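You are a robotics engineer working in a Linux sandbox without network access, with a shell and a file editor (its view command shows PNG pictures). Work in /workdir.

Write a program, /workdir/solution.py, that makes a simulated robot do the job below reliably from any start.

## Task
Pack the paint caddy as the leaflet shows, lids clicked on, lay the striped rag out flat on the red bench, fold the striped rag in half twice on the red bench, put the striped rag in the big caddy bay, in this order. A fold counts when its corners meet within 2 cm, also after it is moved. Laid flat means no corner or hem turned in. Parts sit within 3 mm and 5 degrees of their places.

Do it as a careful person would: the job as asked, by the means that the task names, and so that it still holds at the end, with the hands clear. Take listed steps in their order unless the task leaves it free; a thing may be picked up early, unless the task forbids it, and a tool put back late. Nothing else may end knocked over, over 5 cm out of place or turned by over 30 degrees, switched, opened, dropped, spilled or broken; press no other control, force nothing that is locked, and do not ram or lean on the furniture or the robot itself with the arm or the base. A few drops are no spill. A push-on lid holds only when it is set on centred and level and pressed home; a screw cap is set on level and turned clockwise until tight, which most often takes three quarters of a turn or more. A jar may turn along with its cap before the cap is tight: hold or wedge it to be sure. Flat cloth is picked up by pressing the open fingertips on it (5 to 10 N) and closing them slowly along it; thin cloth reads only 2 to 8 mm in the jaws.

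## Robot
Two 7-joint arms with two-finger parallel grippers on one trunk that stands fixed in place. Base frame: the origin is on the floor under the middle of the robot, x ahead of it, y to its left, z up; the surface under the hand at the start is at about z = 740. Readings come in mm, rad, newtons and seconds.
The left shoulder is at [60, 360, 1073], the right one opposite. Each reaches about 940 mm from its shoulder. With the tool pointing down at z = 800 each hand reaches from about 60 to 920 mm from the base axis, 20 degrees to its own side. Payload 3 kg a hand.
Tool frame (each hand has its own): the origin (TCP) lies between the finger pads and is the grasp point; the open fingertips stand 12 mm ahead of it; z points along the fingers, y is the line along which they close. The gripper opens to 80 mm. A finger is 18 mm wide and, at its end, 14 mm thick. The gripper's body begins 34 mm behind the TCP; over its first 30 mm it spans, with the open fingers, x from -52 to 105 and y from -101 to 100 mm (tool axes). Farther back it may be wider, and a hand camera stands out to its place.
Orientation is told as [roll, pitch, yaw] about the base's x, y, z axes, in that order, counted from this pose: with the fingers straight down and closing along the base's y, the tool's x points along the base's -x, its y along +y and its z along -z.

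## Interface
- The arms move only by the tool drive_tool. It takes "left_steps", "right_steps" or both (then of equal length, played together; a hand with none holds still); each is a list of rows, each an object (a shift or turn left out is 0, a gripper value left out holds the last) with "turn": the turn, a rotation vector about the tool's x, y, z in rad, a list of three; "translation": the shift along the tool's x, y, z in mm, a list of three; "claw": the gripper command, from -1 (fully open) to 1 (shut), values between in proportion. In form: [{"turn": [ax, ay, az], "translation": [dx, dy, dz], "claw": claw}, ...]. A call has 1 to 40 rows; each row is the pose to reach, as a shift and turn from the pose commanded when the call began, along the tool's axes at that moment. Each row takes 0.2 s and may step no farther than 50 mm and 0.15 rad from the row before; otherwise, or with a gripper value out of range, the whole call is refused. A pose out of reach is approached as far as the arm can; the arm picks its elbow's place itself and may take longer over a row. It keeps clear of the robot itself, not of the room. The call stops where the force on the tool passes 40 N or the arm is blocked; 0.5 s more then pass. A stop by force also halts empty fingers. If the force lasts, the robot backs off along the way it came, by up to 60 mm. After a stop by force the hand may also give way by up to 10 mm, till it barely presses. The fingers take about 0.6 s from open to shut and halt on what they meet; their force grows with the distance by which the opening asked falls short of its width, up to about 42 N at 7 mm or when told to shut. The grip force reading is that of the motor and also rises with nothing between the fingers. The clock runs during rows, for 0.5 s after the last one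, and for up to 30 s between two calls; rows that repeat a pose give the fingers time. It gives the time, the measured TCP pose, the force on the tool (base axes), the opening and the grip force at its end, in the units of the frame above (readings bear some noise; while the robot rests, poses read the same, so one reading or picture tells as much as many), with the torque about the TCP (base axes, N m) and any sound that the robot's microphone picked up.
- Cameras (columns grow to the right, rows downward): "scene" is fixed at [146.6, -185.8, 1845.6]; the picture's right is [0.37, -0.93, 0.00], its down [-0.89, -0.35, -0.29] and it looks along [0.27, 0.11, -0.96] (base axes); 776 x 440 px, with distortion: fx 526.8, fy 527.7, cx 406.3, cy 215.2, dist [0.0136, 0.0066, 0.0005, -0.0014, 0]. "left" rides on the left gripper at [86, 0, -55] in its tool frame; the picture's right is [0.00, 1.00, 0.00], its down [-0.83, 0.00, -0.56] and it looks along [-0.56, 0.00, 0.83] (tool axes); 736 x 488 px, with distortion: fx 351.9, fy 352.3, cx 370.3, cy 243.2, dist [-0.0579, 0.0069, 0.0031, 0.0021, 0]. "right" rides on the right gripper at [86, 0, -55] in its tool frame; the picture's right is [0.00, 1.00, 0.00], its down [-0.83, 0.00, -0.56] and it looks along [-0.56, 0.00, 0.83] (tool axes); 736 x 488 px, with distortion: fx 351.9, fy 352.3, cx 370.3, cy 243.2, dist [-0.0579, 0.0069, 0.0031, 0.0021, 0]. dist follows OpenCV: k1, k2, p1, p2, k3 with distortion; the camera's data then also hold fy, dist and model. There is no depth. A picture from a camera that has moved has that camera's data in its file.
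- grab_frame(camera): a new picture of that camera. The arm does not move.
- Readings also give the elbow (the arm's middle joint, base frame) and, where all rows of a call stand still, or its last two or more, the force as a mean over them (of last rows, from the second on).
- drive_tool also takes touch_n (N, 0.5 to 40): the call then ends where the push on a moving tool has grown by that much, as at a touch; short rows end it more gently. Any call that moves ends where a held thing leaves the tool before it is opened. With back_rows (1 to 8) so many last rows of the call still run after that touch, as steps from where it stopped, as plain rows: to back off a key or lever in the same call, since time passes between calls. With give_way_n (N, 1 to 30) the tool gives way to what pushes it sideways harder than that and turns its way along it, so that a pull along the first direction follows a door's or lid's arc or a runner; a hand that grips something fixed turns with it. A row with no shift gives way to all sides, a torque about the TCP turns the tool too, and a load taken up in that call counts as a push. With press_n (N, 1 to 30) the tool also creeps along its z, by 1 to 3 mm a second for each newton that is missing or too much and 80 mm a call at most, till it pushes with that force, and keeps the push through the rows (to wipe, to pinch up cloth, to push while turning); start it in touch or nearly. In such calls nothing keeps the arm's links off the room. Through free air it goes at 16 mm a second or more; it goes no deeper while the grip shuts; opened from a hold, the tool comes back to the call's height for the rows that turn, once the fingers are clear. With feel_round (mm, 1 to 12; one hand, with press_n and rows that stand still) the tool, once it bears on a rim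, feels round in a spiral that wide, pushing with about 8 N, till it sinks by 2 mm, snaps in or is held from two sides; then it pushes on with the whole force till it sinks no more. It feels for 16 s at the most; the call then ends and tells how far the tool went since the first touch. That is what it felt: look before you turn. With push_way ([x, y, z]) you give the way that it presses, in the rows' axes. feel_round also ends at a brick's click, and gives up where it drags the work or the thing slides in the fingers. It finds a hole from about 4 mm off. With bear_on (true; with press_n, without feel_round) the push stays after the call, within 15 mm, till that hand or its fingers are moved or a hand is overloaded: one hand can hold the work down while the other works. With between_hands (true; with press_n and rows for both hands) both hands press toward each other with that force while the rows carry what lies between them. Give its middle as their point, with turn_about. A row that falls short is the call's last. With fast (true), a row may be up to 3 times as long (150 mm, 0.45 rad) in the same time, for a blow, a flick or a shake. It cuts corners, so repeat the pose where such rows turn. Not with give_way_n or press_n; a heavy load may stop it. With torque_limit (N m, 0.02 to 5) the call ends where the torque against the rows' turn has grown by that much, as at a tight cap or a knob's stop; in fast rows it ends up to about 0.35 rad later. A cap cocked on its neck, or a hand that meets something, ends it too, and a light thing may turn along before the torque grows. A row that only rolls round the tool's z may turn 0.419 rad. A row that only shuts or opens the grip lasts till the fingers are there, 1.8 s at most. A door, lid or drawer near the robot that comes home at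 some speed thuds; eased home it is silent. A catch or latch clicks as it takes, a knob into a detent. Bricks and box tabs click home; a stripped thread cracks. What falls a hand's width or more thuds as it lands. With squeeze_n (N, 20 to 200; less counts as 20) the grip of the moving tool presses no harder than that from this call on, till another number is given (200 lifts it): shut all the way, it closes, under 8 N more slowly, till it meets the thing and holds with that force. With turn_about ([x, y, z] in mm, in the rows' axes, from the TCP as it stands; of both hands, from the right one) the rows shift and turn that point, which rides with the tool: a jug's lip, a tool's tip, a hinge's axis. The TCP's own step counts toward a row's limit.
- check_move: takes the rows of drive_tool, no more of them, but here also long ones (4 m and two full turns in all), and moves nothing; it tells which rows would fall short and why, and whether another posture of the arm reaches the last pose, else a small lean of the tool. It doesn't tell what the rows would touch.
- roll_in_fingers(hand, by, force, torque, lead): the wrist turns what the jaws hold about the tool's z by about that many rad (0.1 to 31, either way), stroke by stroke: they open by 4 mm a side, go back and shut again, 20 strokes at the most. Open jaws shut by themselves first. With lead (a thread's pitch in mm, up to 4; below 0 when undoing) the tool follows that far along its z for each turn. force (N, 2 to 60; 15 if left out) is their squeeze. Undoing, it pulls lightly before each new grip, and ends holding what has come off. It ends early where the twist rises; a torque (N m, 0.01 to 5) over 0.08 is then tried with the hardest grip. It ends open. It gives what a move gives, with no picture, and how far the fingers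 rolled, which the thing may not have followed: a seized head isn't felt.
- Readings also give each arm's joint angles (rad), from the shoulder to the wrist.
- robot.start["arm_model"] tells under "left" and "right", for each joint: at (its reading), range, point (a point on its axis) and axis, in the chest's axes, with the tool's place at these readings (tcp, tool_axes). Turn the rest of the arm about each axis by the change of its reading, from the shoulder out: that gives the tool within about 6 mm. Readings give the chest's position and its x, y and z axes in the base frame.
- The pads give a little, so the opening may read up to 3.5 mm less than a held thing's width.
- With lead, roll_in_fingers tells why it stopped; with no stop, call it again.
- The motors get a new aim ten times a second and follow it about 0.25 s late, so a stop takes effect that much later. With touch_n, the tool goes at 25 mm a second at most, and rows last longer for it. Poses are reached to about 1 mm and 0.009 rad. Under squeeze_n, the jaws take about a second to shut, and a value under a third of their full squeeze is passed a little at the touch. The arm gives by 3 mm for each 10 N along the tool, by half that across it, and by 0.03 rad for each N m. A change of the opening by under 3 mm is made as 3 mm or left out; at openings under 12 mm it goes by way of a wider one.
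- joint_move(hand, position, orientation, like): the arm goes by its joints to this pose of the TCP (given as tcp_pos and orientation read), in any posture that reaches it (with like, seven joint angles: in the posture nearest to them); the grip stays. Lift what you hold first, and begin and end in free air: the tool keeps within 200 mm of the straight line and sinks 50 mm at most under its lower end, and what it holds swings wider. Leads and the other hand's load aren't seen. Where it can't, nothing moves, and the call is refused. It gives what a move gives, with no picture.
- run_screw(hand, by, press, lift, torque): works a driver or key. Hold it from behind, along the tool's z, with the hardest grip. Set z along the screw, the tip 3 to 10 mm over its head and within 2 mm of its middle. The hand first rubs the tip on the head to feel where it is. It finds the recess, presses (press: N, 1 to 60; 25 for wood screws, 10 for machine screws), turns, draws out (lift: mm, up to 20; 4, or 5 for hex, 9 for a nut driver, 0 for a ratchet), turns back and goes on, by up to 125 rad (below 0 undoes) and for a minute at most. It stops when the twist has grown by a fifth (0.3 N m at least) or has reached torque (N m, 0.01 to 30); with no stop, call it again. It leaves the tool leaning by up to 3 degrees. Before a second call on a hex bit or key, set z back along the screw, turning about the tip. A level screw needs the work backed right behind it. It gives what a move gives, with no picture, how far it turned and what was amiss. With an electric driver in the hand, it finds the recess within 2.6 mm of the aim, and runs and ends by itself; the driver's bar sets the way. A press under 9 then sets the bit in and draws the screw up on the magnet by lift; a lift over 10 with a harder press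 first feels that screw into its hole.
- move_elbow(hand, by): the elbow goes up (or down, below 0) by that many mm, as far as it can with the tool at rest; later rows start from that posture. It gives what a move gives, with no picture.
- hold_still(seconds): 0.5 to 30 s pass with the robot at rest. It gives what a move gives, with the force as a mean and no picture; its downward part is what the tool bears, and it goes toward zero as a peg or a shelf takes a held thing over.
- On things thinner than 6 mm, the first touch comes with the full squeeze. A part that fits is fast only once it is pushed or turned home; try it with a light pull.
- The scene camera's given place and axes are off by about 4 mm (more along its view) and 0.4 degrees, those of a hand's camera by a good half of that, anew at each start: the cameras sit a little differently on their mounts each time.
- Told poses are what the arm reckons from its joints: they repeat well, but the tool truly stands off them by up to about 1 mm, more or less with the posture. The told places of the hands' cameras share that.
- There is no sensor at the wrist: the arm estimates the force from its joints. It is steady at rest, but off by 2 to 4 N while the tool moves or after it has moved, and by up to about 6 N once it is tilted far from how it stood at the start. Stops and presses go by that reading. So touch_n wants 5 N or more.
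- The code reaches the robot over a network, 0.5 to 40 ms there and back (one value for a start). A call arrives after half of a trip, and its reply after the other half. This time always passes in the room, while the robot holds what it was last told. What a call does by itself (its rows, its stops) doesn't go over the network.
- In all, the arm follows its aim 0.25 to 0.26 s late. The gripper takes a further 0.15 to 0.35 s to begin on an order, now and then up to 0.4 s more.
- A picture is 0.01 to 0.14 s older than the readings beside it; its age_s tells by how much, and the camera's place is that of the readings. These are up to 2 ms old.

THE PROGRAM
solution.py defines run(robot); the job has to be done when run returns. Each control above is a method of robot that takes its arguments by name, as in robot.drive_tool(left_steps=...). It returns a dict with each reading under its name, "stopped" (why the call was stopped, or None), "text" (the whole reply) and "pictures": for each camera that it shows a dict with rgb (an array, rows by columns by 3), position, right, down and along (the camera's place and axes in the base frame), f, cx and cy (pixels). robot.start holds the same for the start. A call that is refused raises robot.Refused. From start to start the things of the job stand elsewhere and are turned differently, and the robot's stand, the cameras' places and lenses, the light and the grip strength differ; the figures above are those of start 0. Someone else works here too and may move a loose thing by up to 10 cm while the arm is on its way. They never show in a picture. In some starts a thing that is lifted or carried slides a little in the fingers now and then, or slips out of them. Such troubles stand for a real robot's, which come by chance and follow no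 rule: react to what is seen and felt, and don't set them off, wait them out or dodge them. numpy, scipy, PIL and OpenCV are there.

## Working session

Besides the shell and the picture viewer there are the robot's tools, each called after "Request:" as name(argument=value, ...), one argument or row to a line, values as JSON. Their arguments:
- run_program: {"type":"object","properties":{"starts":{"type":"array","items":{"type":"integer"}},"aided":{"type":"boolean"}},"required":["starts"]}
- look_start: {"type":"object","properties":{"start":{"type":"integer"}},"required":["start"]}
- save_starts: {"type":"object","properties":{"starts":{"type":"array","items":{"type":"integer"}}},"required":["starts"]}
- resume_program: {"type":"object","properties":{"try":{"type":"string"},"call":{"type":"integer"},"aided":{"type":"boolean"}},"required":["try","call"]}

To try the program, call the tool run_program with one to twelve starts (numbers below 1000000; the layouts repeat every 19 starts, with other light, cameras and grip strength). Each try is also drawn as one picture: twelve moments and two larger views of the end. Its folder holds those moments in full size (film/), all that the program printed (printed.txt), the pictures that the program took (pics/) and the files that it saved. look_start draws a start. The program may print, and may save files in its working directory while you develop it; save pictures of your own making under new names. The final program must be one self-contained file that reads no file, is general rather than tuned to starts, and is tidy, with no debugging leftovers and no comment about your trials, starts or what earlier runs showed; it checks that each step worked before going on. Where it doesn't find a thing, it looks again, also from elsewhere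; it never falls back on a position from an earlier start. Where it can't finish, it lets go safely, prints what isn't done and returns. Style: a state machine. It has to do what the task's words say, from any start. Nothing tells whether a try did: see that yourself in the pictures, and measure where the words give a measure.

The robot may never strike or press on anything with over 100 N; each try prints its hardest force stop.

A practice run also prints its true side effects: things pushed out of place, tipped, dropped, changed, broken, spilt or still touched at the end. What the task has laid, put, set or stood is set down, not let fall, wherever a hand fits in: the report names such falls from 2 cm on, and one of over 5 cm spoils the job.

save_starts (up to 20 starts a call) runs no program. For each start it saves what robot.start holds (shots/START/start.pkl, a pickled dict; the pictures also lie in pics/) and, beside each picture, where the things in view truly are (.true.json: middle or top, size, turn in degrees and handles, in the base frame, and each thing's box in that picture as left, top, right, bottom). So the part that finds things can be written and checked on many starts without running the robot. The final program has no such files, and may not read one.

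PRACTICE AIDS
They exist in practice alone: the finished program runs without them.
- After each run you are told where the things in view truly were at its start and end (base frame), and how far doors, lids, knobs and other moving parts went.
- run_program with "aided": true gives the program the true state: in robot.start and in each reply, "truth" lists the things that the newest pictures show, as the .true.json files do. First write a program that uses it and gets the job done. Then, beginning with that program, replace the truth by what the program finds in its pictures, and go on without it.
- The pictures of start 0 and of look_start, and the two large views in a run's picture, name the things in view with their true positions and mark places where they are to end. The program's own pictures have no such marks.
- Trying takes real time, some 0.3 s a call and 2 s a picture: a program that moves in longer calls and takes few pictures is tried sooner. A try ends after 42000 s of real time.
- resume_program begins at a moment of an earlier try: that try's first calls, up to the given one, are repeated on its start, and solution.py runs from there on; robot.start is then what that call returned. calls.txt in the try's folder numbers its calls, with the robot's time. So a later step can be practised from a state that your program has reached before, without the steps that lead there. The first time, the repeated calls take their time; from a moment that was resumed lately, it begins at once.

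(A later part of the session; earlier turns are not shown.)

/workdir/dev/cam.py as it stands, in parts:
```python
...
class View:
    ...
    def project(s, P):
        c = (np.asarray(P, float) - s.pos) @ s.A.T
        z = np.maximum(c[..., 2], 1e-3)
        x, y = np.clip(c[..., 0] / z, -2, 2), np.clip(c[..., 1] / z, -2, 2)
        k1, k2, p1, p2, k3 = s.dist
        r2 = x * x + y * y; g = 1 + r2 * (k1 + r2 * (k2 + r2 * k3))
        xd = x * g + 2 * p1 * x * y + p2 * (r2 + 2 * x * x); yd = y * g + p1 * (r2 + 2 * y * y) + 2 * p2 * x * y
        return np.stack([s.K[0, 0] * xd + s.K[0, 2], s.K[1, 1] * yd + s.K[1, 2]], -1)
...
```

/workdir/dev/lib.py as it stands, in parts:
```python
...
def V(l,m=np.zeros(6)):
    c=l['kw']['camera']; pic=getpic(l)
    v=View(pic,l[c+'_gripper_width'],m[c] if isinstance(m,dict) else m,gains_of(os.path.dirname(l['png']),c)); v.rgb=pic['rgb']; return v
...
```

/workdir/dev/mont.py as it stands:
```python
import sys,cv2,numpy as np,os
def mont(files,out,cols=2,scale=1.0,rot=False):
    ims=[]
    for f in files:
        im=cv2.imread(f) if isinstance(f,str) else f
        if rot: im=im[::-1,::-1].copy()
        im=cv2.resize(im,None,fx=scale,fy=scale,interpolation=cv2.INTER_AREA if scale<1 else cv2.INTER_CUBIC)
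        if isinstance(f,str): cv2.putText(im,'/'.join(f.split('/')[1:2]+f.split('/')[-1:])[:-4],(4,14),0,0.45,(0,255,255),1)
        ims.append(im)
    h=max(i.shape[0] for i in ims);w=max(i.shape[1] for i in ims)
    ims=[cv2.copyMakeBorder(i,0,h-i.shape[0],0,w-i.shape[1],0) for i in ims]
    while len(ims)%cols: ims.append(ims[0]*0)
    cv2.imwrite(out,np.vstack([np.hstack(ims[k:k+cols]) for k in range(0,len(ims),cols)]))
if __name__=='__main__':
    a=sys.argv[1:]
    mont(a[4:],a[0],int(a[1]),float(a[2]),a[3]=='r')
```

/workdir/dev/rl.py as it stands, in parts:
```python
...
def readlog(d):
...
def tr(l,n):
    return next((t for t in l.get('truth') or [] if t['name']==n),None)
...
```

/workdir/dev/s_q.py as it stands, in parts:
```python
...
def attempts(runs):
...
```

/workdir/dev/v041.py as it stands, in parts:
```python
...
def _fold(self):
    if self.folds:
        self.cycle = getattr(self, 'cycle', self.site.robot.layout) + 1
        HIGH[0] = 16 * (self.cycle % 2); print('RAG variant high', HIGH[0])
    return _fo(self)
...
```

```bash
cd /workdir/dev; cat > s_stow2.py <<'EOF'
import sys,glob,re,ast,numpy as np
I=lambda a:' '.join('%3d'%v for v in np.ravel(a))
for run in sys.argv[1:]:
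    for d in sorted(glob.glob(f'/workdir/runs/{run}_start*/'),key=lambda d:int(d.split('start')[1][:-1])):
        s=d.split('start')[1][:-1]; st=''; k=0; order=None; S=''
        for line in open(d+'printed.txt'):
            if line.startswith('=='): st=line.split()[1]
            if line.startswith('== FOLD_ONCE'): k+=1
            m=re.match(r'RAG (mid|staged|taken \S+|laid|bay|final|curled|uncurled) (\[\[.*?\]\]).* w (\[.*?\]) # (\d+)',line)
            if not m: continue
            c=np.array(ast.literal_eval(m.group(2)),float); key=m.group(1)
            if key=='mid':
                if st=='FOLD_ONCE': order=np.array([(0 if z<50 else 1) if y<0 else (3 if z<50 else 2) for _,y,z in c]).argsort()
                continue
            c=c[order]
            if key=='staged': c0=c; S=f'#{m.group(4)}'
            elif key.startswith('taken'): S+=f" {key[6:]:>4} w{ast.literal_eval(m.group(3))[1]:4.1f} taken {I((c-c0)[:,0])}"
            elif key=='laid': S+=f" laid {I(((c-c[0])-(c0-c0[0]))[1:,0])}"
            elif key=='bay': print(f'{s}.{k}',S,f" bay {I(((c-c[0])-(c0-c0[0]))[1:,0])}")
EOF
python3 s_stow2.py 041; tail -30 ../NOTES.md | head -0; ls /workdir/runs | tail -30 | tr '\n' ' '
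```

```text
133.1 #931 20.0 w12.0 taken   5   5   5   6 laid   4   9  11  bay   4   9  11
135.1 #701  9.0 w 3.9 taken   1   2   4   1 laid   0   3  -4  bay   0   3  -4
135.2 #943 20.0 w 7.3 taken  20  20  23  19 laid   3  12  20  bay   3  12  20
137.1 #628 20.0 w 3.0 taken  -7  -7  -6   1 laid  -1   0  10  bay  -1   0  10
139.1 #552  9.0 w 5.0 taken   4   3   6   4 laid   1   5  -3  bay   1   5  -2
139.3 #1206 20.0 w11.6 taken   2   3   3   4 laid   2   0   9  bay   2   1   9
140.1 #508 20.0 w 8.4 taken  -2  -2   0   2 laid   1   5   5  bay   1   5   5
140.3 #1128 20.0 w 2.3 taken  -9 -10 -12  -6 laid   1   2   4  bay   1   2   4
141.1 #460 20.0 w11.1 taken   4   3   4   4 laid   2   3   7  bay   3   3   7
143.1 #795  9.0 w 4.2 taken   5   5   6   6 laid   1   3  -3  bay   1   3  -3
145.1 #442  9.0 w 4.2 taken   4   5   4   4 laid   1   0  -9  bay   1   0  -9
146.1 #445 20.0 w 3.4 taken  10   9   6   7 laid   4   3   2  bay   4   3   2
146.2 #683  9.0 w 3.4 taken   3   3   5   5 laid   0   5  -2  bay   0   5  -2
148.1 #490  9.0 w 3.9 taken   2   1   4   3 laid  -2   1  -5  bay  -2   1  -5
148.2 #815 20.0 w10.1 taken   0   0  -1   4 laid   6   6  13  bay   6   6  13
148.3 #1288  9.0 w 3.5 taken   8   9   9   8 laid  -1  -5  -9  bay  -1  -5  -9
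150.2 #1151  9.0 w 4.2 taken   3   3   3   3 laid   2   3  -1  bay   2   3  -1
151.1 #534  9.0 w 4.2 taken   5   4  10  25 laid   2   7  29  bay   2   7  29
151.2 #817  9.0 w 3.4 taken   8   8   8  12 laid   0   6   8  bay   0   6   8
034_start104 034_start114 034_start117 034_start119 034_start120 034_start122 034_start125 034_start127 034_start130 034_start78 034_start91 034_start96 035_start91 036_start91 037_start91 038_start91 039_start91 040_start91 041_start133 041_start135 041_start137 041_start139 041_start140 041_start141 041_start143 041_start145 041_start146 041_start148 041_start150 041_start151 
```

```bash
cd /workdir/dev; cat rl.py | head -40; cat spy.py; cat ctx.py; cat pm.sh; sed -n 1,30p lib.py
```

```text
import pickle,glob,os,sys,json,cv2,numpy as np
def readlog(d):
    L=[]
    with open(d+'/log.pkl','rb') as f:
        while True:
            try: L.append(pickle.load(f))
            except EOFError: break
    prev={}; known={}
    for l in L[::-1]: known.update({t['name']:t for t in l.get('truth') or []})
    for l in L:
        l['fresh']=[t['name'] for t in l.get('truth') or []]
        known.update({t['name']:t for t in l.get('truth') or []}); l['truth']=list(known.values())
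    for l in L:
        if 'left_tcp_pos' in l: prev={k:v for k,v in l.items() if k.startswith(('left_','right_','time'))}
        else: l.update(prev)
    pics=sorted([p for p in glob.glob(d+'/pics/*.png') if not os.path.basename(p).startswith('000')],key=lambda p:int(os.path.basename(p).split('_')[0]))
    G=[l for l in L if l['call']=='grab_frame']
    for l,p in zip(G,pics[len(pics)-len(G):] if len(pics)>=len(G) else pics): l['png']=p
    return L
def getpic(l):
    c=l['kw']['camera']; d=dict(l['cams'][c]); d['rgb']=np.ascontiguousarray(cv2.imread(l['png'])[:,:,::-1]); return d
def tagged(d):
    tags=[l[4:].strip() for l in open(d+'/printed.txt') if l.startswith('PIC')]
    return list(zip(tags,[l for l in readlog(d) if l['call']=='grab_frame']))
def tr(l,n):
    return next((t for t in l.get('truth') or [] if t['name']==n),None)
def states(d):
    """pictures with the state they were taken in"""
    import re
    st={}; cur=''
    for line in open(d+'/printed.txt'):
        if line.startswith('=='): cur=line[3:].strip()
        m=re.match(r'\s+#(\d+) ',line)
        if m: st[int(m.group(1))]=cur
    return [(st.get(l['n'],''),l) for l in readlog(d) if l['call']=='grab_frame']

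import pickle as _pk, time as _tm
class Spy:
    def __init__(s, robot):
        s._r = robot; s.start = robot.start; s.Refused = robot.Refused; s.n = 0; s.log = []; s.truth = {}; s.t0=_tm.time()
        s._note(robot.start)
    def _note(s, r):
        for t in r.get('truth') or []: s.truth[t['name']] = t
    def __getattr__(s, name):
        def call(**kw):
            t = _tm.time()
            try: r = getattr(s._r, name)(**kw)
            except s.Refused as e:
                print('  REFUSED', name, e); raise
            s.n += 1; s._note(r)
            d = {k: v for k, v in r.items() if k != 'pictures'}
            d['call'] = name; d['kw'] = kw; d['n'] = s.n
            d['cams'] = {c: {k: v for k, v in p.items() if k != 'rgb'} for c, p in (r.get('pictures') or {}).items()}
            with open('log.pkl', 'ab') as f: _pk.dump(d, f)
            if name in ('drive_tool', 'joint_move', 'hold_still', 'move_elbow'):
                hs = [h for h in ('left', 'right') if h + '_steps' in kw or kw.get('hand') == h] or ['left', 'right']
                known = ('time', 'left_', 'right_', 'chest', 'left joints', 'right joints')
                extra = [l for l in r['text'].split('\n') if not l.startswith(known)]
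                o = {k: v for k, v in kw.items() if not k.endswith('_steps')}
                print(f"  #{s.n} t={r['time']} r={_tm.time()-t:.1f}", *[f"{h[0].upper()}{len(kw.get(h+'_steps',[]))} {r[h+'_tcp_pos']} o{r[h+'_orientation']} F{r[h+'_contact_force']} w{r[h+'_gripper_width']}" for h in hs], o or '', extra or '')
            elif name == 'grab_frame': print(f"  #{s.n} pic {kw['camera']}")
            else: print(f"  #{s.n} {name} {r['text'][:200]}")
            return r
        return call
import sys,re
from rl import *
d=f'/workdir/runs/{sys.argv[1]}'; L={l['n']:l for l in readlog(d)}
a,b=int(sys.argv[2]),int(sys.argv[3])
for line in open(d+'/printed.txt'):
    m=re.match(r'\s+#(\d+) ',line)
    if m: n=int(m.group(1))
    elif 'n' not in dir(): continue
    if a<=n<=b:
        if not m: print(line.rstrip()[:150]); continue
        l=L[n]
        if l['call']=='grab_frame': print(n,'pic',l['kw']['camera']); continue
        if 'left_tcp_pos' not in l or l['call']=='check_move': print(n,l['call']); continue
        hs=[h for h in('left','right') if h+'_steps' in l['kw'] or l['kw'].get('hand')==h]
        ex=[x for x in l['text'].split('\n') if not x.startswith(('time','left_','right_','chest','left j','right j'))]
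        print(n,l['call'][:5],*[f"{h[0]}{len(l['kw'].get(h+'_steps',[]))} {np.round(l[h+'_tcp_pos']).astype(int)} o{np.round(l[h+'_orientation'],2)} q{np.round(l[h+'_joint angles'],2)} w{l[h+'_gripper_width']}" for h in hs],{k:v for k,v in l['kw'].items() if k in('touch_n','press_n')} or '',' '.join(ex)[:260])
#!/bin/bash
# pm.sh RUN out cols scale n1 n2 ...
cd /workdir; r=$1; o=$2; c=$3; s=$4; shift 4; f=""; for n in "$@"; do f="$f $(ls runs/$r/pics/$(printf %03d $n)_*.png)"; done; python3 dev/mont.py view/$o.png $c $s r $f
import sys,time,collections,functools; sys.path.insert(0,'/workdir/dev')
from rl import *; from mont import mont
for _f in sorted(glob.glob('/workdir/parts/*.py')): exec(compile(open(_f).read(),_f,'exec'))
np.set_printoptions(precision=2,suppress=True,linewidth=200)
PAL=np.array([(0,0,0),(90,90,150),(0,0,255),(120,170,200),(255,255,255),(0,128,255),(0,255,255),(255,80,0),(0,200,0),(90,90,90)],np.uint8)
@functools.cache
def gains_of(d,c):
    f=sorted(p for p in glob.glob(f'{d}/*_{c}.png') if not os.path.basename(p).startswith('000'))[0]
    return white_balance(cv2.imread(f)[:,:,::-1])
def V(l,m=np.zeros(6)):
    c=l['kw']['camera']; pic=getpic(l)
    v=View(pic,l[c+'_gripper_width'],m[c] if isinstance(m,dict) else m,gains_of(os.path.dirname(l['png']),c)); v.rgb=pic['rgb']; return v
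def both(v): return [v.rgb[::-1,::-1,::-1],PAL[v.classes][::-1,::-1]]
class Fake: pass
def fake_site(l):
    r=Fake(); r.start=l; return Workplace(r)
```

```bash
cd /workdir/dev; awk '/RAG staged/{p=1} p{print} /RAG taken/{p=0}' ../runs/041_start141/printed.txt | cut -c1-260 | head -50
```

```text
RAG staged [[-518, -133, 5], [-514, -143, 2], [-511, -148, 7], [-518, -145, 5]] 0.26 19.0 w [79.5, 0.0] # 444
== TURN_RAG  951
  #445 t=628.0 r=1.1 L7 [530.5, 202.7, 802.1] o[0.0, 0.0, -0.159] F[1.5, -0.9, -0.7] w79.5  
  #446 t=630.1 r=1.8 L3 [530.2, 202.6, 762.4] o[-0.002, 0.0, -0.159] F[1.2, -0.5, 1.9] w79.5 {'touch_n': 10} 
  #447 t=631.2 r=2.2 L3 [530.3, 202.6, 759.9] o[-0.002, 0.0, -0.159] F[0.3, -0.9, 1.5] w79.5 {'press_n': 6} 
  #448 t=635.0 r=12.9 L16 [616.4, 180.7, 756.1] o[0.0, 0.003, -1.573] F[-2.3, -1.7, 6.0] w79.5 {'press_n': 6} 
  #449 t=636.7 r=3.2 L6 [615.8, 180.5, 824.2] o[0.0, 0.003, -1.571] F[-1.2, 0.1, 1.3] w79.5  
== READ_RAG  972
  #450 t=640.1 r=2.1 L14 [693.6, 180.2, 937.4] o[-0.004, 0.499, 0.003] F[-0.7, 0.8, -0.2] w79.5  
  #451 pic left
  #452 t=642.0 r=1.0 L6 [677.2, 240.4, 937.1] o[-0.005, 0.499, 0.6] F[-0.2, -0.7, 0.8] w79.5  
  #453 pic left
QUAD 2 True [[152.0, 154.0], [223.0, 219.0]] [3.0, 4.0, 3.0, 4.0] 0.998
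TRUE 2 [[703, 284, 745], [694, 292, 742], [690, 295, 747], [698, 295, 745]] xy 17 3d 17 0.27 760.0
== STOW_RAG  977
RAG staged [[-483, 87, 5], [-491, 78, 2], [-494, 74, 7], [-494, 82, 5]] 0.27 20.0 w [79.5, 0.0] # 453
== TURN_RAG  977
  #454 t=646.1 r=2.2 L16 [612.5, 194.6, 801.3] o[0.0, 0.0, -1.323] F[2.8, -0.4, 1.6] w79.5  
  #455 t=648.2 r=2.3 L3 [612.9, 195.0, 761.1] o[0.0, 0.0, -1.324] F[1.7, -1.2, 2.3] w79.5 {'touch_n': 10} 
  #456 t=649.3 r=3.6 L3 [612.8, 194.7, 758.1] o[0.0, 0.0, -1.324] F[0.2, -1.3, 3.3] w79.5 {'press_n': 6} 
  #457 t=650.9 r=5.9 L5 [616.5, 180.0, 756.0] o[0.002, -0.003, -1.572] F[-0.8, 2.3, 6.5] w79.5 {'press_n': 6} 
  #458 t=652.6 r=3.4 L6 [615.9, 180.5, 824.3] o[0.002, -0.002, -1.572] F[1.6, -1.4, 0.1] w79.5  
== READ_RAG  994
  #459 t=656.0 r=1.8 L14 [694.5, 180.2, 937.0] o[0.002, 0.501, 0.0] F[-1.3, -0.1, 0.2] w79.5  
  #460 pic left
QUAD 2 True [[152.0, 155.0], [223.0, 220.0]] [3.0, 3.0, 4.0, 5.0] 0.999
TRUE 2 [[721, 254, 745], [714, 265, 742], [710, 268, 747], [718, 266, 745]] xy 18 3d 18 0.26 759.0
== STOW_RAG  997
RAG staged [[-453, 105, 5], [-464, 98, 2], [-467, 94, 7], [-465, 102, 5]] 0.26 19.0 w [79.5, 0.0] # 460
  #461 t=659.6 r=2.2 L14 [400.8, 680.7, 998.4] o[0.002, 0.0, 0.501] F[0.4, 0.4, 1.5] w79.5 R14 [675.5, -132.2, 987.3] o[-0.003, 0.504, -0.009] F[0.8, 0.2, 0.5] w80.0  
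  #462 pic right
  #463 t=662.0 r=1.3 R8 [622.8, 109.5, 851.2] o[0.002, 0.005, 0.059] F[-0.6, -0.1, -0.4] w31.9  
  #464 t=663.1 r=0.7 R3 [622.8, 109.0, 783.7] o[0.11, 0.002, 0.059] F[-1.6, 0.5, 0.6] w31.9  
  #465 t=664.5 r=2.1 R2 [622.3, 109.2, 761.0] o[0.11, 0.002, 0.059] F[0.3, -0.2, -0.2] w31.9 {'touch_n': 10} 
  #466 t=665.6 r=4.3 R3 [622.9, 110.4, 754.7] o[0.107, 0.0, 0.06] F[-0.3, -3.3, 6.9] w32.1 {'press_n': 8.0} 
  #467 t=669.0 r=13.1 R12 [622.8, 123.2, 754.8] o[0.117, -0.002, 0.058] F[0.4, -0.7, 7.7] w0.0 {'press_n': 8.0} 
  #468 pic left
  #469 pic right
  #470 t=670.2 r=4.3 R3 [621.0, 123.1, 761.6] o[0.113, 0.002, 0.058] F[-0.1, 1.3, -0.3] w0.0  
  #471 t=671.1 r=3.5 R2 [621.5, 123.6, 755.5] o[0.115, 0.0, 0.058] F[-0.8, 1.4, 3.2] w0.0  
  #472 t=672.2 r=4.2 R1 [622.1, 124.9, 756.6] o[0.117, -0.002, 0.057] F[1.2, 2.1, 6.9] w19.6  
  #473 t=673.6 r=3.2 R4 [621.3, 123.4, 783.4] o[0.115, 0.0, 0.058] F[0.4, 0.8, -0.2] w19.9  
  #474 t=674.8 r=0.7 R3 [620.1, 123.0, 848.6] o[-0.005, 0.002, 0.061] F[0.2, 0.5, 0.2] w49.9  
  #475 t=675.9 r=0.8 R3 [619.8, 122.6, 779.5] o[0.054, 0.009, 0.061] F[-0.9, 0.1, -0.6] w49.9  
  #476 t=677.3 r=1.7 R2 [619.9, 122.2, 758.0] o[0.054, 0.007, 0.061] F[-0.2, -0.4, 0.1] w49.9 {'touch_n': 10} 
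  #477 t=678.4 r=3.6 R3 [619.9, 123.4, 753.6] o[0.053, 0.005, 0.058] F[-2.1, -2.5, 8.3] w49.9 {'press_n': 8.0} 
  #478 t=682.4 r=16.0 R15 [619.5, 145.2, 754.1] o[0.066, -0.003, 0.061] F[0.6, -1.5, 7.8] w12.0 {'press_n': 8.0} 
  #479 pic left
  #480 pic right
  #481 t=683.6 r=5.0 R3 [617.8, 145.0, 761.2] o[0.063, 0.0, 0.061] F[0.7, 0.9, 0.3] w11.1  
```

```bash
cd /workdir/dev; for s in 133 135 137 139 140 141 143 145 146 148 150 151; do echo -n "$s: "; grep -E "^RAG (variant|taken)|^== FOLD_ONCE" ../runs/041_start$s/printed.txt | sed -E 's/^== FOLD_ONCE.*/|/; s/RAG variant high /h/; s/RAG taken ([0-9.]+).*/t\1/' | tr '\n' ' '; echo; done; cat e8.py | head -60; grep -E "^RAG" ../runs/03[5-9]_start91/printed.txt ../runs/040_start91/printed.txt | cut -c9-170 | head -80
```

```text
133: | h16 t20.0 
135: | h16 t9.0 | h0 t20.0 
137: | h16 t20.0 | h0 
139: | h16 t9.0 | h0 | h16 t20.0 
140: | h0 t20.0 | h16 | h0 t20.0 
141: | h16 t20.0 
143: | h16 t9.0 | 
145: | h16 t9.0 | | h0 
146: | h0 t20.0 | h16 t9.0 
148: | h16 t9.0 | h0 t20.0 | h16 t9.0 
150: | h0 | h16 t9.0 
151: | h16 t9.0 | h0 t9.0 
def observe(site, hand, target, yaw, dist=230, pitch=0.9):
    keep = site.busy; site.busy = list(HANDS)
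    site.look_at(hand, target, dist, attitude(yaw, pitch)); site.busy = keep
def run(robot):
    site = dev_site(robot); f = Folder(site); arms = site.arms; f.spot = np.array([510., 200]); f.folds = 2; f.yaw = 0.0
    robot.drive_tool(left_steps=[{}], right_steps=[{}], squeeze_n=200)
    f.see("left", f.spot, 290); f.is_neat()
    hem = between(f.corners[0], f.corners[3]); half = norm(f.corners[0] - f.corners[3]) / 2
    T(site, 'before', hem, None)
    X0, W0, W1, INSET = 16, 36, 22, 16
    inward = heading(hem[2])
    poses = f.pinch_pose("left", placed(hem, (X0 + W0 / 2, half - INSET)), hem[2] - math.pi / 2, (0.1, 0.0, 0.2))
    poses = shifted(poses, np.zeros(3), 3 * UP)
    f.approach(poses, W0)
    f.follow([shifted(poses, np.zeros(3), 22 * UP)], opening=W0)
    f.follow([poses], touch_n=10)
    arms.jaws(["left"], [W0] * 3, press_n=6)
    T(site, 'pressed', hem, 'left')
    gaps = [W0] * 3 + [*np.linspace(W0, W1, 4), W1, W1, W1]
    lag = [W0, *gaps[:-1]]
    arms.play({"left": [(arms.aim["left"][0] + at(inward, 0) * (W0 - l) / 2, poses["left"][1], g) for g, l in zip(gaps, lag)]}, press_n=6)
    T(site, 'closed', hem, 'left')
    arms.move("left", arms.aim["left"][0] + 50 * UP, speed=60)
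    T(site, 'lifted', hem, 'left')
    place = at(placed(hem, (34, half - INSET)), PINCH_Z + 2); axes = poses["left"][1]
    arms.move("left", place + 45 * UP, opening=0)
    arms.move("left", place, speed=60)
    arms.jaws(["left"], [0] * 3, press_n=5)
    T(site, 'flattened', hem, 'left')
    arms.move("left", place + 60 * UP, speed=90)
    T(site, 'after', hem, 'left')
    f.see("left", f.spot, 290); f.is_neat()
035_start91/printed.txt:RAG before [[14, 111, 6], [0, 103, 2], [11, 108, 1], [16, 104, 21]] 0.26 21.0 w [79.4, 0.0] # 8
035_start91/printed.txt:RAG pressed [[15, 110, 3], [1, 103, 4], [11, 108, 1], [17, 102, 5]] 0.26 21.0 w [36.1, 0.0] # 13
035_start91/printed.txt:RAG closed [[30, 109, 2], [5, 104, 4], [16, 108, 1], [31, 101, 4]] 0.26 21.0 w [20.9, 0.0] # 15
035_start91/printed.txt:RAG lifted [[19, 110, 3], [1, 104, 2], [12, 109, 1], [15, 104, 13]] 0.26 21.0 w [20.5, 0.0] # 17
035_start91/printed.txt:RAG flattened [[18, 110, 2], [1, 104, 4], [12, 109, 1], [13, 107, 3]] 0.26 20.0 w [0.0, 0.0] # 21
035_start91/printed.txt:RAG after [[17, 110, 3], [0, 104, 2], [12, 109, 1], [13, 105, 8]] 0.26 20.0 w [0.0, 0.0] # 23
036_start91/printed.txt:RAG before 18 32 0.11 [[114, 138, 5], [104, 157, 2], [110, 147, 1], [107, 136, 20]] 0.27 22.0 w [79.4, 0.0] # 17
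036_start91/printed.txt:RAG pressed [[114, 138, 5], [104, 157, 2], [110, 147, 1], [107, 135, 21]] 0.27 25.0 w [79.4, 31.9] # 22
036_start91/printed.txt:RAG closed 18 [[115, 137, 6], [105, 156, 2], [110, 145, 1], [108, 134, 21]] 0.26 24.0 w [79.4, 17.9] # 24
036_start91/printed.txt:RAG closed 12 [[115, 137, 6], [105, 156, 2], [110, 145, 1], [108, 134, 21]] 0.26 24.0 w [79.4, 10.3] # 26
036_start91/printed.txt:RAG closed 0 [[115, 138, 5], [105, 157, 2], [110, 146, 1], [108, 134, 21]] 0.26 24.0 w [79.4, 0.0] # 28
036_start91/printed.txt:RAG lifted [[115, 138, 6], [105, 156, 2], [110, 146, 1], [108, 134, 21]] 0.27 22.0 w [79.4, 0.0] # 30
036_start91/printed.txt:RAG before 18 32 0.06 [[113, 140, 5], [104, 159, 2], [109, 149, 1], [107, 137, 20]] 0.27 22.0 w [79.4, 20.1] # 35
036_start91/printed.txt:RAG pressed [[113, 140, 5], [104, 159, 2], [109, 149, 1], [107, 137, 20]] 0.27 23.0 w [79.4, 31.9] # 40
036_start91/printed.txt:RAG closed 18 [[115, 138, 5], [104, 156, 2], [109, 146, 1], [107, 135, 21]] 0.26 24.0 w [79.4, 17.9] # 42
036_start91/printed.txt:RAG closed 12 [[115, 138, 5], [104, 157, 2], [109, 146, 1], [107, 135, 21]] 0.26 24.0 w [79.4, 11.8] # 44
036_start91/printed.txt:RAG closed 0 [[115, 138, 5], [104, 157, 2], [110, 147, 1], [107, 135, 21]] 0.26 23.0 w [79.4, 0.0] # 46
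036_start91/printed.txt:RAG lifted [[115, 138, 5], [104, 157, 2], [110, 147, 1], [107, 135, 21]] 0.27 22.0 w [79.4, 0.0] # 48
036_start91/printed.txt:RAG before 24 38 0.07 [[113, 140, 5], [103, 159, 2], [108, 148, 1], [106, 137, 20]] 0.27 22.0 w [79.4, 20.1] # 53
036_start91/printed.txt:RAG pressed [[113, 140, 5], [103, 159, 2], [108, 148, 1], [106, 137, 20]] 0.27 22.0 w [79.4, 38.0] # 58
036_start91/printed.txt:RAG closed 24 [[114, 138, 5], [103, 157, 2], [110, 146, 1], [107, 135, 21]] 0.27 23.0 w [79.4, 24.3] # 60
036_start91/printed.txt:RAG closed 12 [[116, 142, 6], [107, 160, 2], [112, 149, 1], [110, 130, 20]] 0.26 26.0 w [79.4, 11.8] # 62
036_start91/printed.txt:RAG closed 0 [[116, 143, 6], [106, 161, 1], [112, 150, 1], [110, 132, 20]] 0.26 26.0 w [79.4, 6.8] # 64
036_start91/printed.txt:RAG lifted [[115, 144, 7], [106, 162, 1], [112, 151, 1], [107, 129, 19]] 0.26 25.0 w [79.4, 1.9] # 66
037_start91/printed.txt:RAG before 18 28 0.06 0 20 0 [[113, 141, 6], [105, 157, 2], [110, 147, 1], [107, 137, 21]] 0.27 22.0 w [79.4, 0.0] # 15
037_start91/printed.txt:RAG closed [[115, 142, 6], [106, 157, 2], [112, 146, 1], [108, 137, 21]] 0.26 24.0 w [79.4, 4.6] # 23
037_start91/printed.txt:RAG lifted [[115, 141, 6], [106, 157, 2], [112, 146, 1], [108, 137, 21]] 0.27 24.0 w [79.4, 0.0] # 24
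037_start91/printed.txt:RAG before 12 22 0.14 0 8 0 [[115, 141, 6], [106, 157, 2], [112, 146, 1], [108, 137, 21]] 0.27 24.0 w [79.4, 0.0] # 24
037_start91/printed.txt:RAG closed [[114, 138, 6], [105, 153, 2], [111, 142, 1], [107, 133, 21]] 0.26 23.0 w [79.4, 0.0] # 32
037_start91/printed.txt:RAG lifted [[114, 138, 6], [105, 153, 2], [111, 142, 1], [107, 133, 21]] 0.27 22.0 w [79.4, 0.0] # 33
037_start91/printed.txt:RAG before 18 28 0.08 0 10 0.4 [[114, 138, 6], [105, 153, 2], [111, 142, 1], [107, 133, 21]] 0.27 22.0 w [79.4, 0.0] # 33
038_start91/printed.txt:RAG before 18 28 0.08 0 10 -0.35 [[114, 140, 6], [105, 157, 2], [110, 147, 1], [107, 137, 20]] 0.27 22.0 w [79.4, 0.0] # 15
038_start91/printed.txt:RAG closed [[115, 141, 6], [106, 157, 2], [111, 147, 1], [108, 138, 21]] 0.26 22.0 w [79.4, 0.0] # 23
038_start91/printed.txt:RAG lifted [[115, 140, 6], [106, 157, 2], [111, 147, 1], [108, 137, 20]] 0.27 22.0 w [79.4, 0.0] # 24
038_start91/printed.txt:RAG before 18 28 0.11 -92 8 0 [[115, 140, 6], [106, 157, 2], [111, 147, 1], [108, 137, 20]] 0.27 22.0 w [79.4, 0.0] # 24
038_start91/printed.txt:RAG closed [[113, 141, 6], [105, 157, 2], [110, 147, 1], [107, 137, 20]] 0.26 22.0 w [79.4, 0.0] # 32
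039_start91/printed.txt:RAG staged [[-444, 113, 7], [-460, 105, 2], [-449, 110, 1], [-440, 106, 21]] 0.26 22.0 w [79.4, 0.0] # 22
039_start91/printed.txt:RAG pinched [[-432, 119, 7], [-448, 113, 2], [-437, 117, 1], [-428, 111, 21]] 0.23 26.0 w [79.4, 3.8] # 31
039_start91/printed.txt:RAG bay [[-109, 123, 12], [-131, 113, 9], [-122, 114, 7], [-106, 111, 25]] 0.26 33.0 w [79.4, 19.8] # 37
040_start91/printed.txt:RAG staged [[-445, 112, 7], [-461, 104, 2], [-450, 109, 1], [-442, 106, 21]] 0.26 22.0 w [79.4, 0.0] # 22
040_start91/printed.txt:RAG pinched [[-443, 114, 7], [-459, 107, 2], [-448, 112, 1], [-440, 107, 21]] 0.21 38.0 w [79.4, 3.8] # 31
040_start91/printed.txt:RAG bay [[-100, 123, 12], [-117, 118, 10], [-115, 124, 7], [-99, 114, 27]] 0.24 47.0 w [79.4, 20.5] # 37
```

```bash
cd /workdir/dev; cat > s_f1b.py <<'EOF'
from s_q import *
I=lambda a:' '.join('%3d'%v for v in np.ravel(a))
for A in attempts(sys.argv[1:]):
    if 'stroked1' not in A: continue
    t=A['t0'][A['order']]; n=np.linalg.norm
    s=f"{A['s']:>3}.{A['k']} z {I(t[:,2]-740)} long {n((t[0]-t[1])[:2]):.0f} {n((t[2]-t[3])[:2]):.0f} short {n((t[0]-t[3])[:2]):.0f} {n((t[1]-t[2])[:2]):.0f}"
    c=A['mid1']; s+=f" | tgt {I(c[[0,3],:2])}"
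    for k in('over1','gone1','stroked1'):
        c=A[k]; s+=f" | {I((c[1]-c[0]))} /{I((c[2]-c[3]))}"
    print(s)
EOF
python3 s_f1b.py 041
```

```text
133.1 z   1  12  15  23 long 434 426 short 276 284 | tgt   2 -142   8 131 |  50   5  29 / 15 -24  17 |  16  -1  20 /  6  -8  -4 |   6  -2   1 /  4  -5   2
135.1 z  10   9   1   1 long 430 438 short 293 293 | tgt   5 -144   2 146 |  35  -1  15 / 36  -2  26 |   2  -3   9 / 13  -1  19 |  -3  -2   7 /  7  -2  15
135.2 z  10   5   3   4 long 427 422 short 289 279 | tgt   5 -134   3 153 |  37  -4  16 / 48 -27  32 |   6  -5   8 / -3 -19  13 |  -3  -5   3 / -5 -18  12
137.1 z   5   3   1  12 long 429 420 short 287 285 | tgt   4 -146  -1 139 |  34  -1  37 / 54  -6  26 |   4  -2   0 /  2  -4   9 |   3  -1   0 / -3  -6   4
137.2 z   1  10   1   6 long 435 430 short 288 293 | tgt   3 -143   0 143 |  24  38  40 / 40   3  21 |   0  11   3 / 19   2  16 |  -2   8   4 /  6   3   7
139.1 z   1   2   1   1 long 428 432 short 293 293 | tgt   6 -147   3 146 |  27   5  29 / 34  -7  27 |  11  -2  21 / 14  -6  18 |  -3  -3   7 /  4  -4  14
139.2 z  10   4   1   7 long 431 431 short 285 291 | tgt  -2 -148   3 139 |  38  21  28 / 37   2  24 |  36   9  11 / 45   5   1 | -22  19   1 / 22   1  15
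139.3 z  13   5   1   9 long 434 433 short 287 293 | tgt  -3 -149   3 137 |  38  13  12 / 43   6  14 |   3   6   2 / 38   4  14 |  -3   9  -1 / 21   7  17
140.1 z   1   6  11  10 long 432 434 short 291 292 | tgt  -1 -144  -2 146 |  50   2  21 / 44  -5  17 |  17  -1  12 /  4  -4   5 |  15  -2   8 /  2  -2   1
140.2 z   1  19  15  13 long 425 434 short 286 269 | tgt  -1 -146   1 139 |  25  21  44 / 42   1  14 |   6  15   4 /  1   0   6 |  11  16   4 / -2   2   3
140.3 z  10  12   1  16 long 433 425 short 283 285 | tgt   0 -139   5 144 |  40   5  21 / 32   6  12 |   6  -1   6 /  5   1   9 |   2  -2   0 / -2   1   5
141.1 z  10   7   1   1 long 426 429 short 291 282 | tgt   0 -149   4 141 |  42   3  16 / 36 -11  29 |   6  -1  11 /  9  -7  19 |   3  -4   6 /  2  -5  13
143.1 z   6   1  16   8 long 433 430 short 289 283 | tgt   3 -146   8 142 |  32   8  37 / 33  -5  22 |  -1   0   2 /  2   0  14 |  -4  -1   2 / -5  -1  10
145.1 z  11   6  12   4 long 431 431 short 286 288 | tgt  -1 -141   2 145 |  41  -4  19 / 42  -7  31 |   8  -5   8 / 10  -1  18 |   5  -5   5 /  4   0  10
145.2 z  13   4  16  11 long 433 427 short 285 285 | tgt   2 -136  -1 146 |  37  -9  11 / 41 -26  31 |  23  -6  13 /  3 -23   3 |   3  -7  11 /  7 -35  -8
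145.3 z  17   2  18   1 long 432 419 short 284 284 | tgt   4 -134   5 149 |  30  -8   7 / 37 -33  38 |  49  -7  -8 / 26 -33  23 |  -2  -4   3 / -7 -25   0
146.1 z  22   1  12  10 long 425 432 short 277 287 | tgt   4 -125  -4 152 |  33 -19   1 / 45 -13  24 |   6 -12  12 /  6  -8  13 |   6 -12   1 /  2  -8   6
146.2 z  16   5   8   1 long 427 431 short 286 290 | tgt   3 -141  -1 141 |  34  -4   8 / 45  -3  30 |  47   0   2 / 54   3   4 |   6   5  13 /  0   4  10
148.1 z   1   1   1   1 long 428 435 short 288 291 | tgt   4 -147  -1 140 |  37   9  33 / 42  -1  27 |  16   9  25 /  6  -2  17 |   6   4  19 /  1  -2  12
148.2 z   1   1   6   1 long 433 434 short 294 278 | tgt   4 -148  -1 146 |  51   9  26 / 48  -7  29 |  43  22  25 /  5 -10  15 |  18   8  23 /  1  -9   4
148.3 z   5   4   1   1 long 426 420 short 273 283 | tgt   0 -145  14 122 |  43   1  22 / 23  12  22 |   8   3  16 / 15  12  27 |   6   0  10 /-17  13  17
150.1 z   1   1  11  17 long 408 430 short 267 291 | tgt  12 -128   8 136 |  25 -20  25 / 34  -8  26 | -15 -19  16 /  5  -6   4 | -20 -18  10 /  1  -4   1
150.2 z   1   5   3  15 long 436 430 short 282 286 | tgt  -2 -145   4 136 |  43   3  30 / 28   0  18 |   6   1  13 /  2   4   5 |   2  -1   6 / -3  -2   1
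151.1 z  12   2   1   1 long 426 425 short 281 292 | tgt   4 -143  -5 142 |  24  -4  20 / 48 -15  49 |  11  -3   0 / 11  -6  19 |  10  -4   1 / 11  -4  16
151.2 z  20   3  16   5 long 425 429 short 278 273 | tgt  11 -134  -1 143 |  33  -3   3 / 55 -24  28 |  -1  -1   3 / 28 -22  12 |  -3   4  -1 / 18 -20   8
```

```bash
cd /workdir/dev; cat mont.py; cat v_hem.py; for s in 139 140 148 151; do echo $s; awk '/^== /{st=$2} /^RAG (gone|stroked)/{ if(st=="FOLD_ONCE") printf "%s %s; ", $2, $NF}' ../runs/041_start$s/printed.txt; echo; done; ls ../runs/041_start139/pics | head -5; ls ../data/041_start139 | head
```

```text
import sys,cv2,numpy as np,os
def mont(files,out,cols=2,scale=1.0,rot=False):
    ims=[]
    for f in files:
        im=cv2.imread(f) if isinstance(f,str) else f
        if rot: im=im[::-1,::-1].copy()
        im=cv2.resize(im,None,fx=scale,fy=scale,interpolation=cv2.INTER_AREA if scale<1 else cv2.INTER_CUBIC)
        if isinstance(f,str): cv2.putText(im,'/'.join(f.split('/')[1:2]+f.split('/')[-1:])[:-4],(4,14),0,0.45,(0,255,255),1)
        ims.append(im)
    h=max(i.shape[0] for i in ims);w=max(i.shape[1] for i in ims)
    ims=[cv2.copyMakeBorder(i,0,h-i.shape[0],0,w-i.shape[1],0) for i in ims]
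    while len(ims)%cols: ims.append(ims[0]*0)
    cv2.imwrite(out,np.vstack([np.hstack(ims[k:k+cols]) for k in range(0,len(ims),cols)]))
if __name__=='__main__':
    a=sys.argv[1:]
    mont(a[4:],a[0],int(a[1]),float(a[2]),a[3]=='r')
from mksite import *
def after1(d):
    """per fold 1: the pictures taken after the stroke (left, right) and those of the next READ_RAG"""
    site,S=mksite(d); out=[]; last=''; cur=None; prev=''
    for s,l in S:
        if s!=last:
            prev=last
            if s.startswith('FOLD_ONCE'): cur=dict(f=[],r=[]); out.append(cur)
        if s.startswith('FOLD_ONCE'): cur['f'].append(l)
        if s.startswith('READ_RAG') and prev.startswith('FOLD_ONCE'): cur['r'].append(l)
        last=s
    return site,out
def rect(v,fr,x0,x1,y0,y1,cell,z=744):
    g=np.moveaxis(np.mgrid[x0:x1:cell,y0:y1:cell],0,-1); p=placed(fr,np.dstack([g,np.full(g.shape[:2],z)]))
    return cv2.remap(v.rgb[:,:,::-1],v.project(p).astype(np.float32),None,cv2.INTER_CUBIC)
if __name__=='__main__':
    rows=[]
    for a in sys.argv[2:]:
        s,k=a.split('.'); site,F=after1(f'/workdir/data/{sys.argv[1]}_start{s}'); F=F[int(k)-1]
        l=F['r'][0]; c=np.array(tr(l,'striped rag')['own_corners'],float); t=tr(l,'striped rag')
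        o=np.argsort(c[:,0]); near,far=c[o[:2]].mean(axis=0),c[o[2:]].mean(axis=0); fr=between(far,near) ; 
        if within(fr,np.array(t['centre'],float))[0]<0: fr=between(near,far)
        row=[]
        for ll in (l,F['f'][-2],F['f'][-1]):
            v=V(ll,site.mounts); im=rect(v,fr,-25,55,-165,165,0.5)
            for p in within(fr,np.array([v.onto(v.project(p),744)[0] for p in c])): cv2.circle(im,(int((p[1]+165)*2),int((p[0]+25)*2)),3,(0,255,255),1)
            cv2.putText(im,a,(3,14),0,0.5,(0,255,255),1); row.append(im)
        rows.append(np.hstack(row))
    cv2.imwrite('/workdir/view/hem.png',np.vstack(rows))
139
gone 478; stroked 484; gone 869; stroked 875; gone 1133; stroked 1139; 
140
gone 427; stroked 432; gone 798; stroked 803; gone 1046; stroked 1052; 
148
gone 409; stroked 415; gone 726; stroked 732; gone 1206; stroked 1212; 
151
gone 466; stroked 471; gone 746; stroked 751; 
000_left.json
000_left.png
000_right.json
000_right.png
000_scene.json
log.pkl
pics
printed.txt
site.pkl
```

```bash
cd /workdir/dev; cat > v_gs.py <<'EOF'
from lib import *
ims=[]
for a in sys.argv[2:]:
    s,h,*ns=a.split(':'); L={l['n']:l for l in readlog(f'/workdir/data/{sys.argv[1]}_start{s}')}
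    for n in ns:
        l=L[int(n)+(h=='r')]; im=cv2.imread(l['png'])[::-1,::-1].copy(); v=V(l)
        c=np.array(tr(l,'striped rag')['own_corners'],float); P=v.project(c)
        for p in P: cv2.circle(im,(int(735-p[0]),int(487-p[1])),4,(0,255,255),1)
        im=im[60:400,150:590]; im=im.copy(); cv2.putText(im,f'{s} {h} {n}',(3,14),0,0.5,(0,255,255),1); ims.append(im)
mont(ims,'/workdir/view/gs.png',4,1.0)
EOF
python3 v_gs.py 041 139:l:1133:1139 151:l:746:751 140:r:427:432 148:r:726:732 139:l:869:875 139:r:869:875
```

```text
(no output)
```

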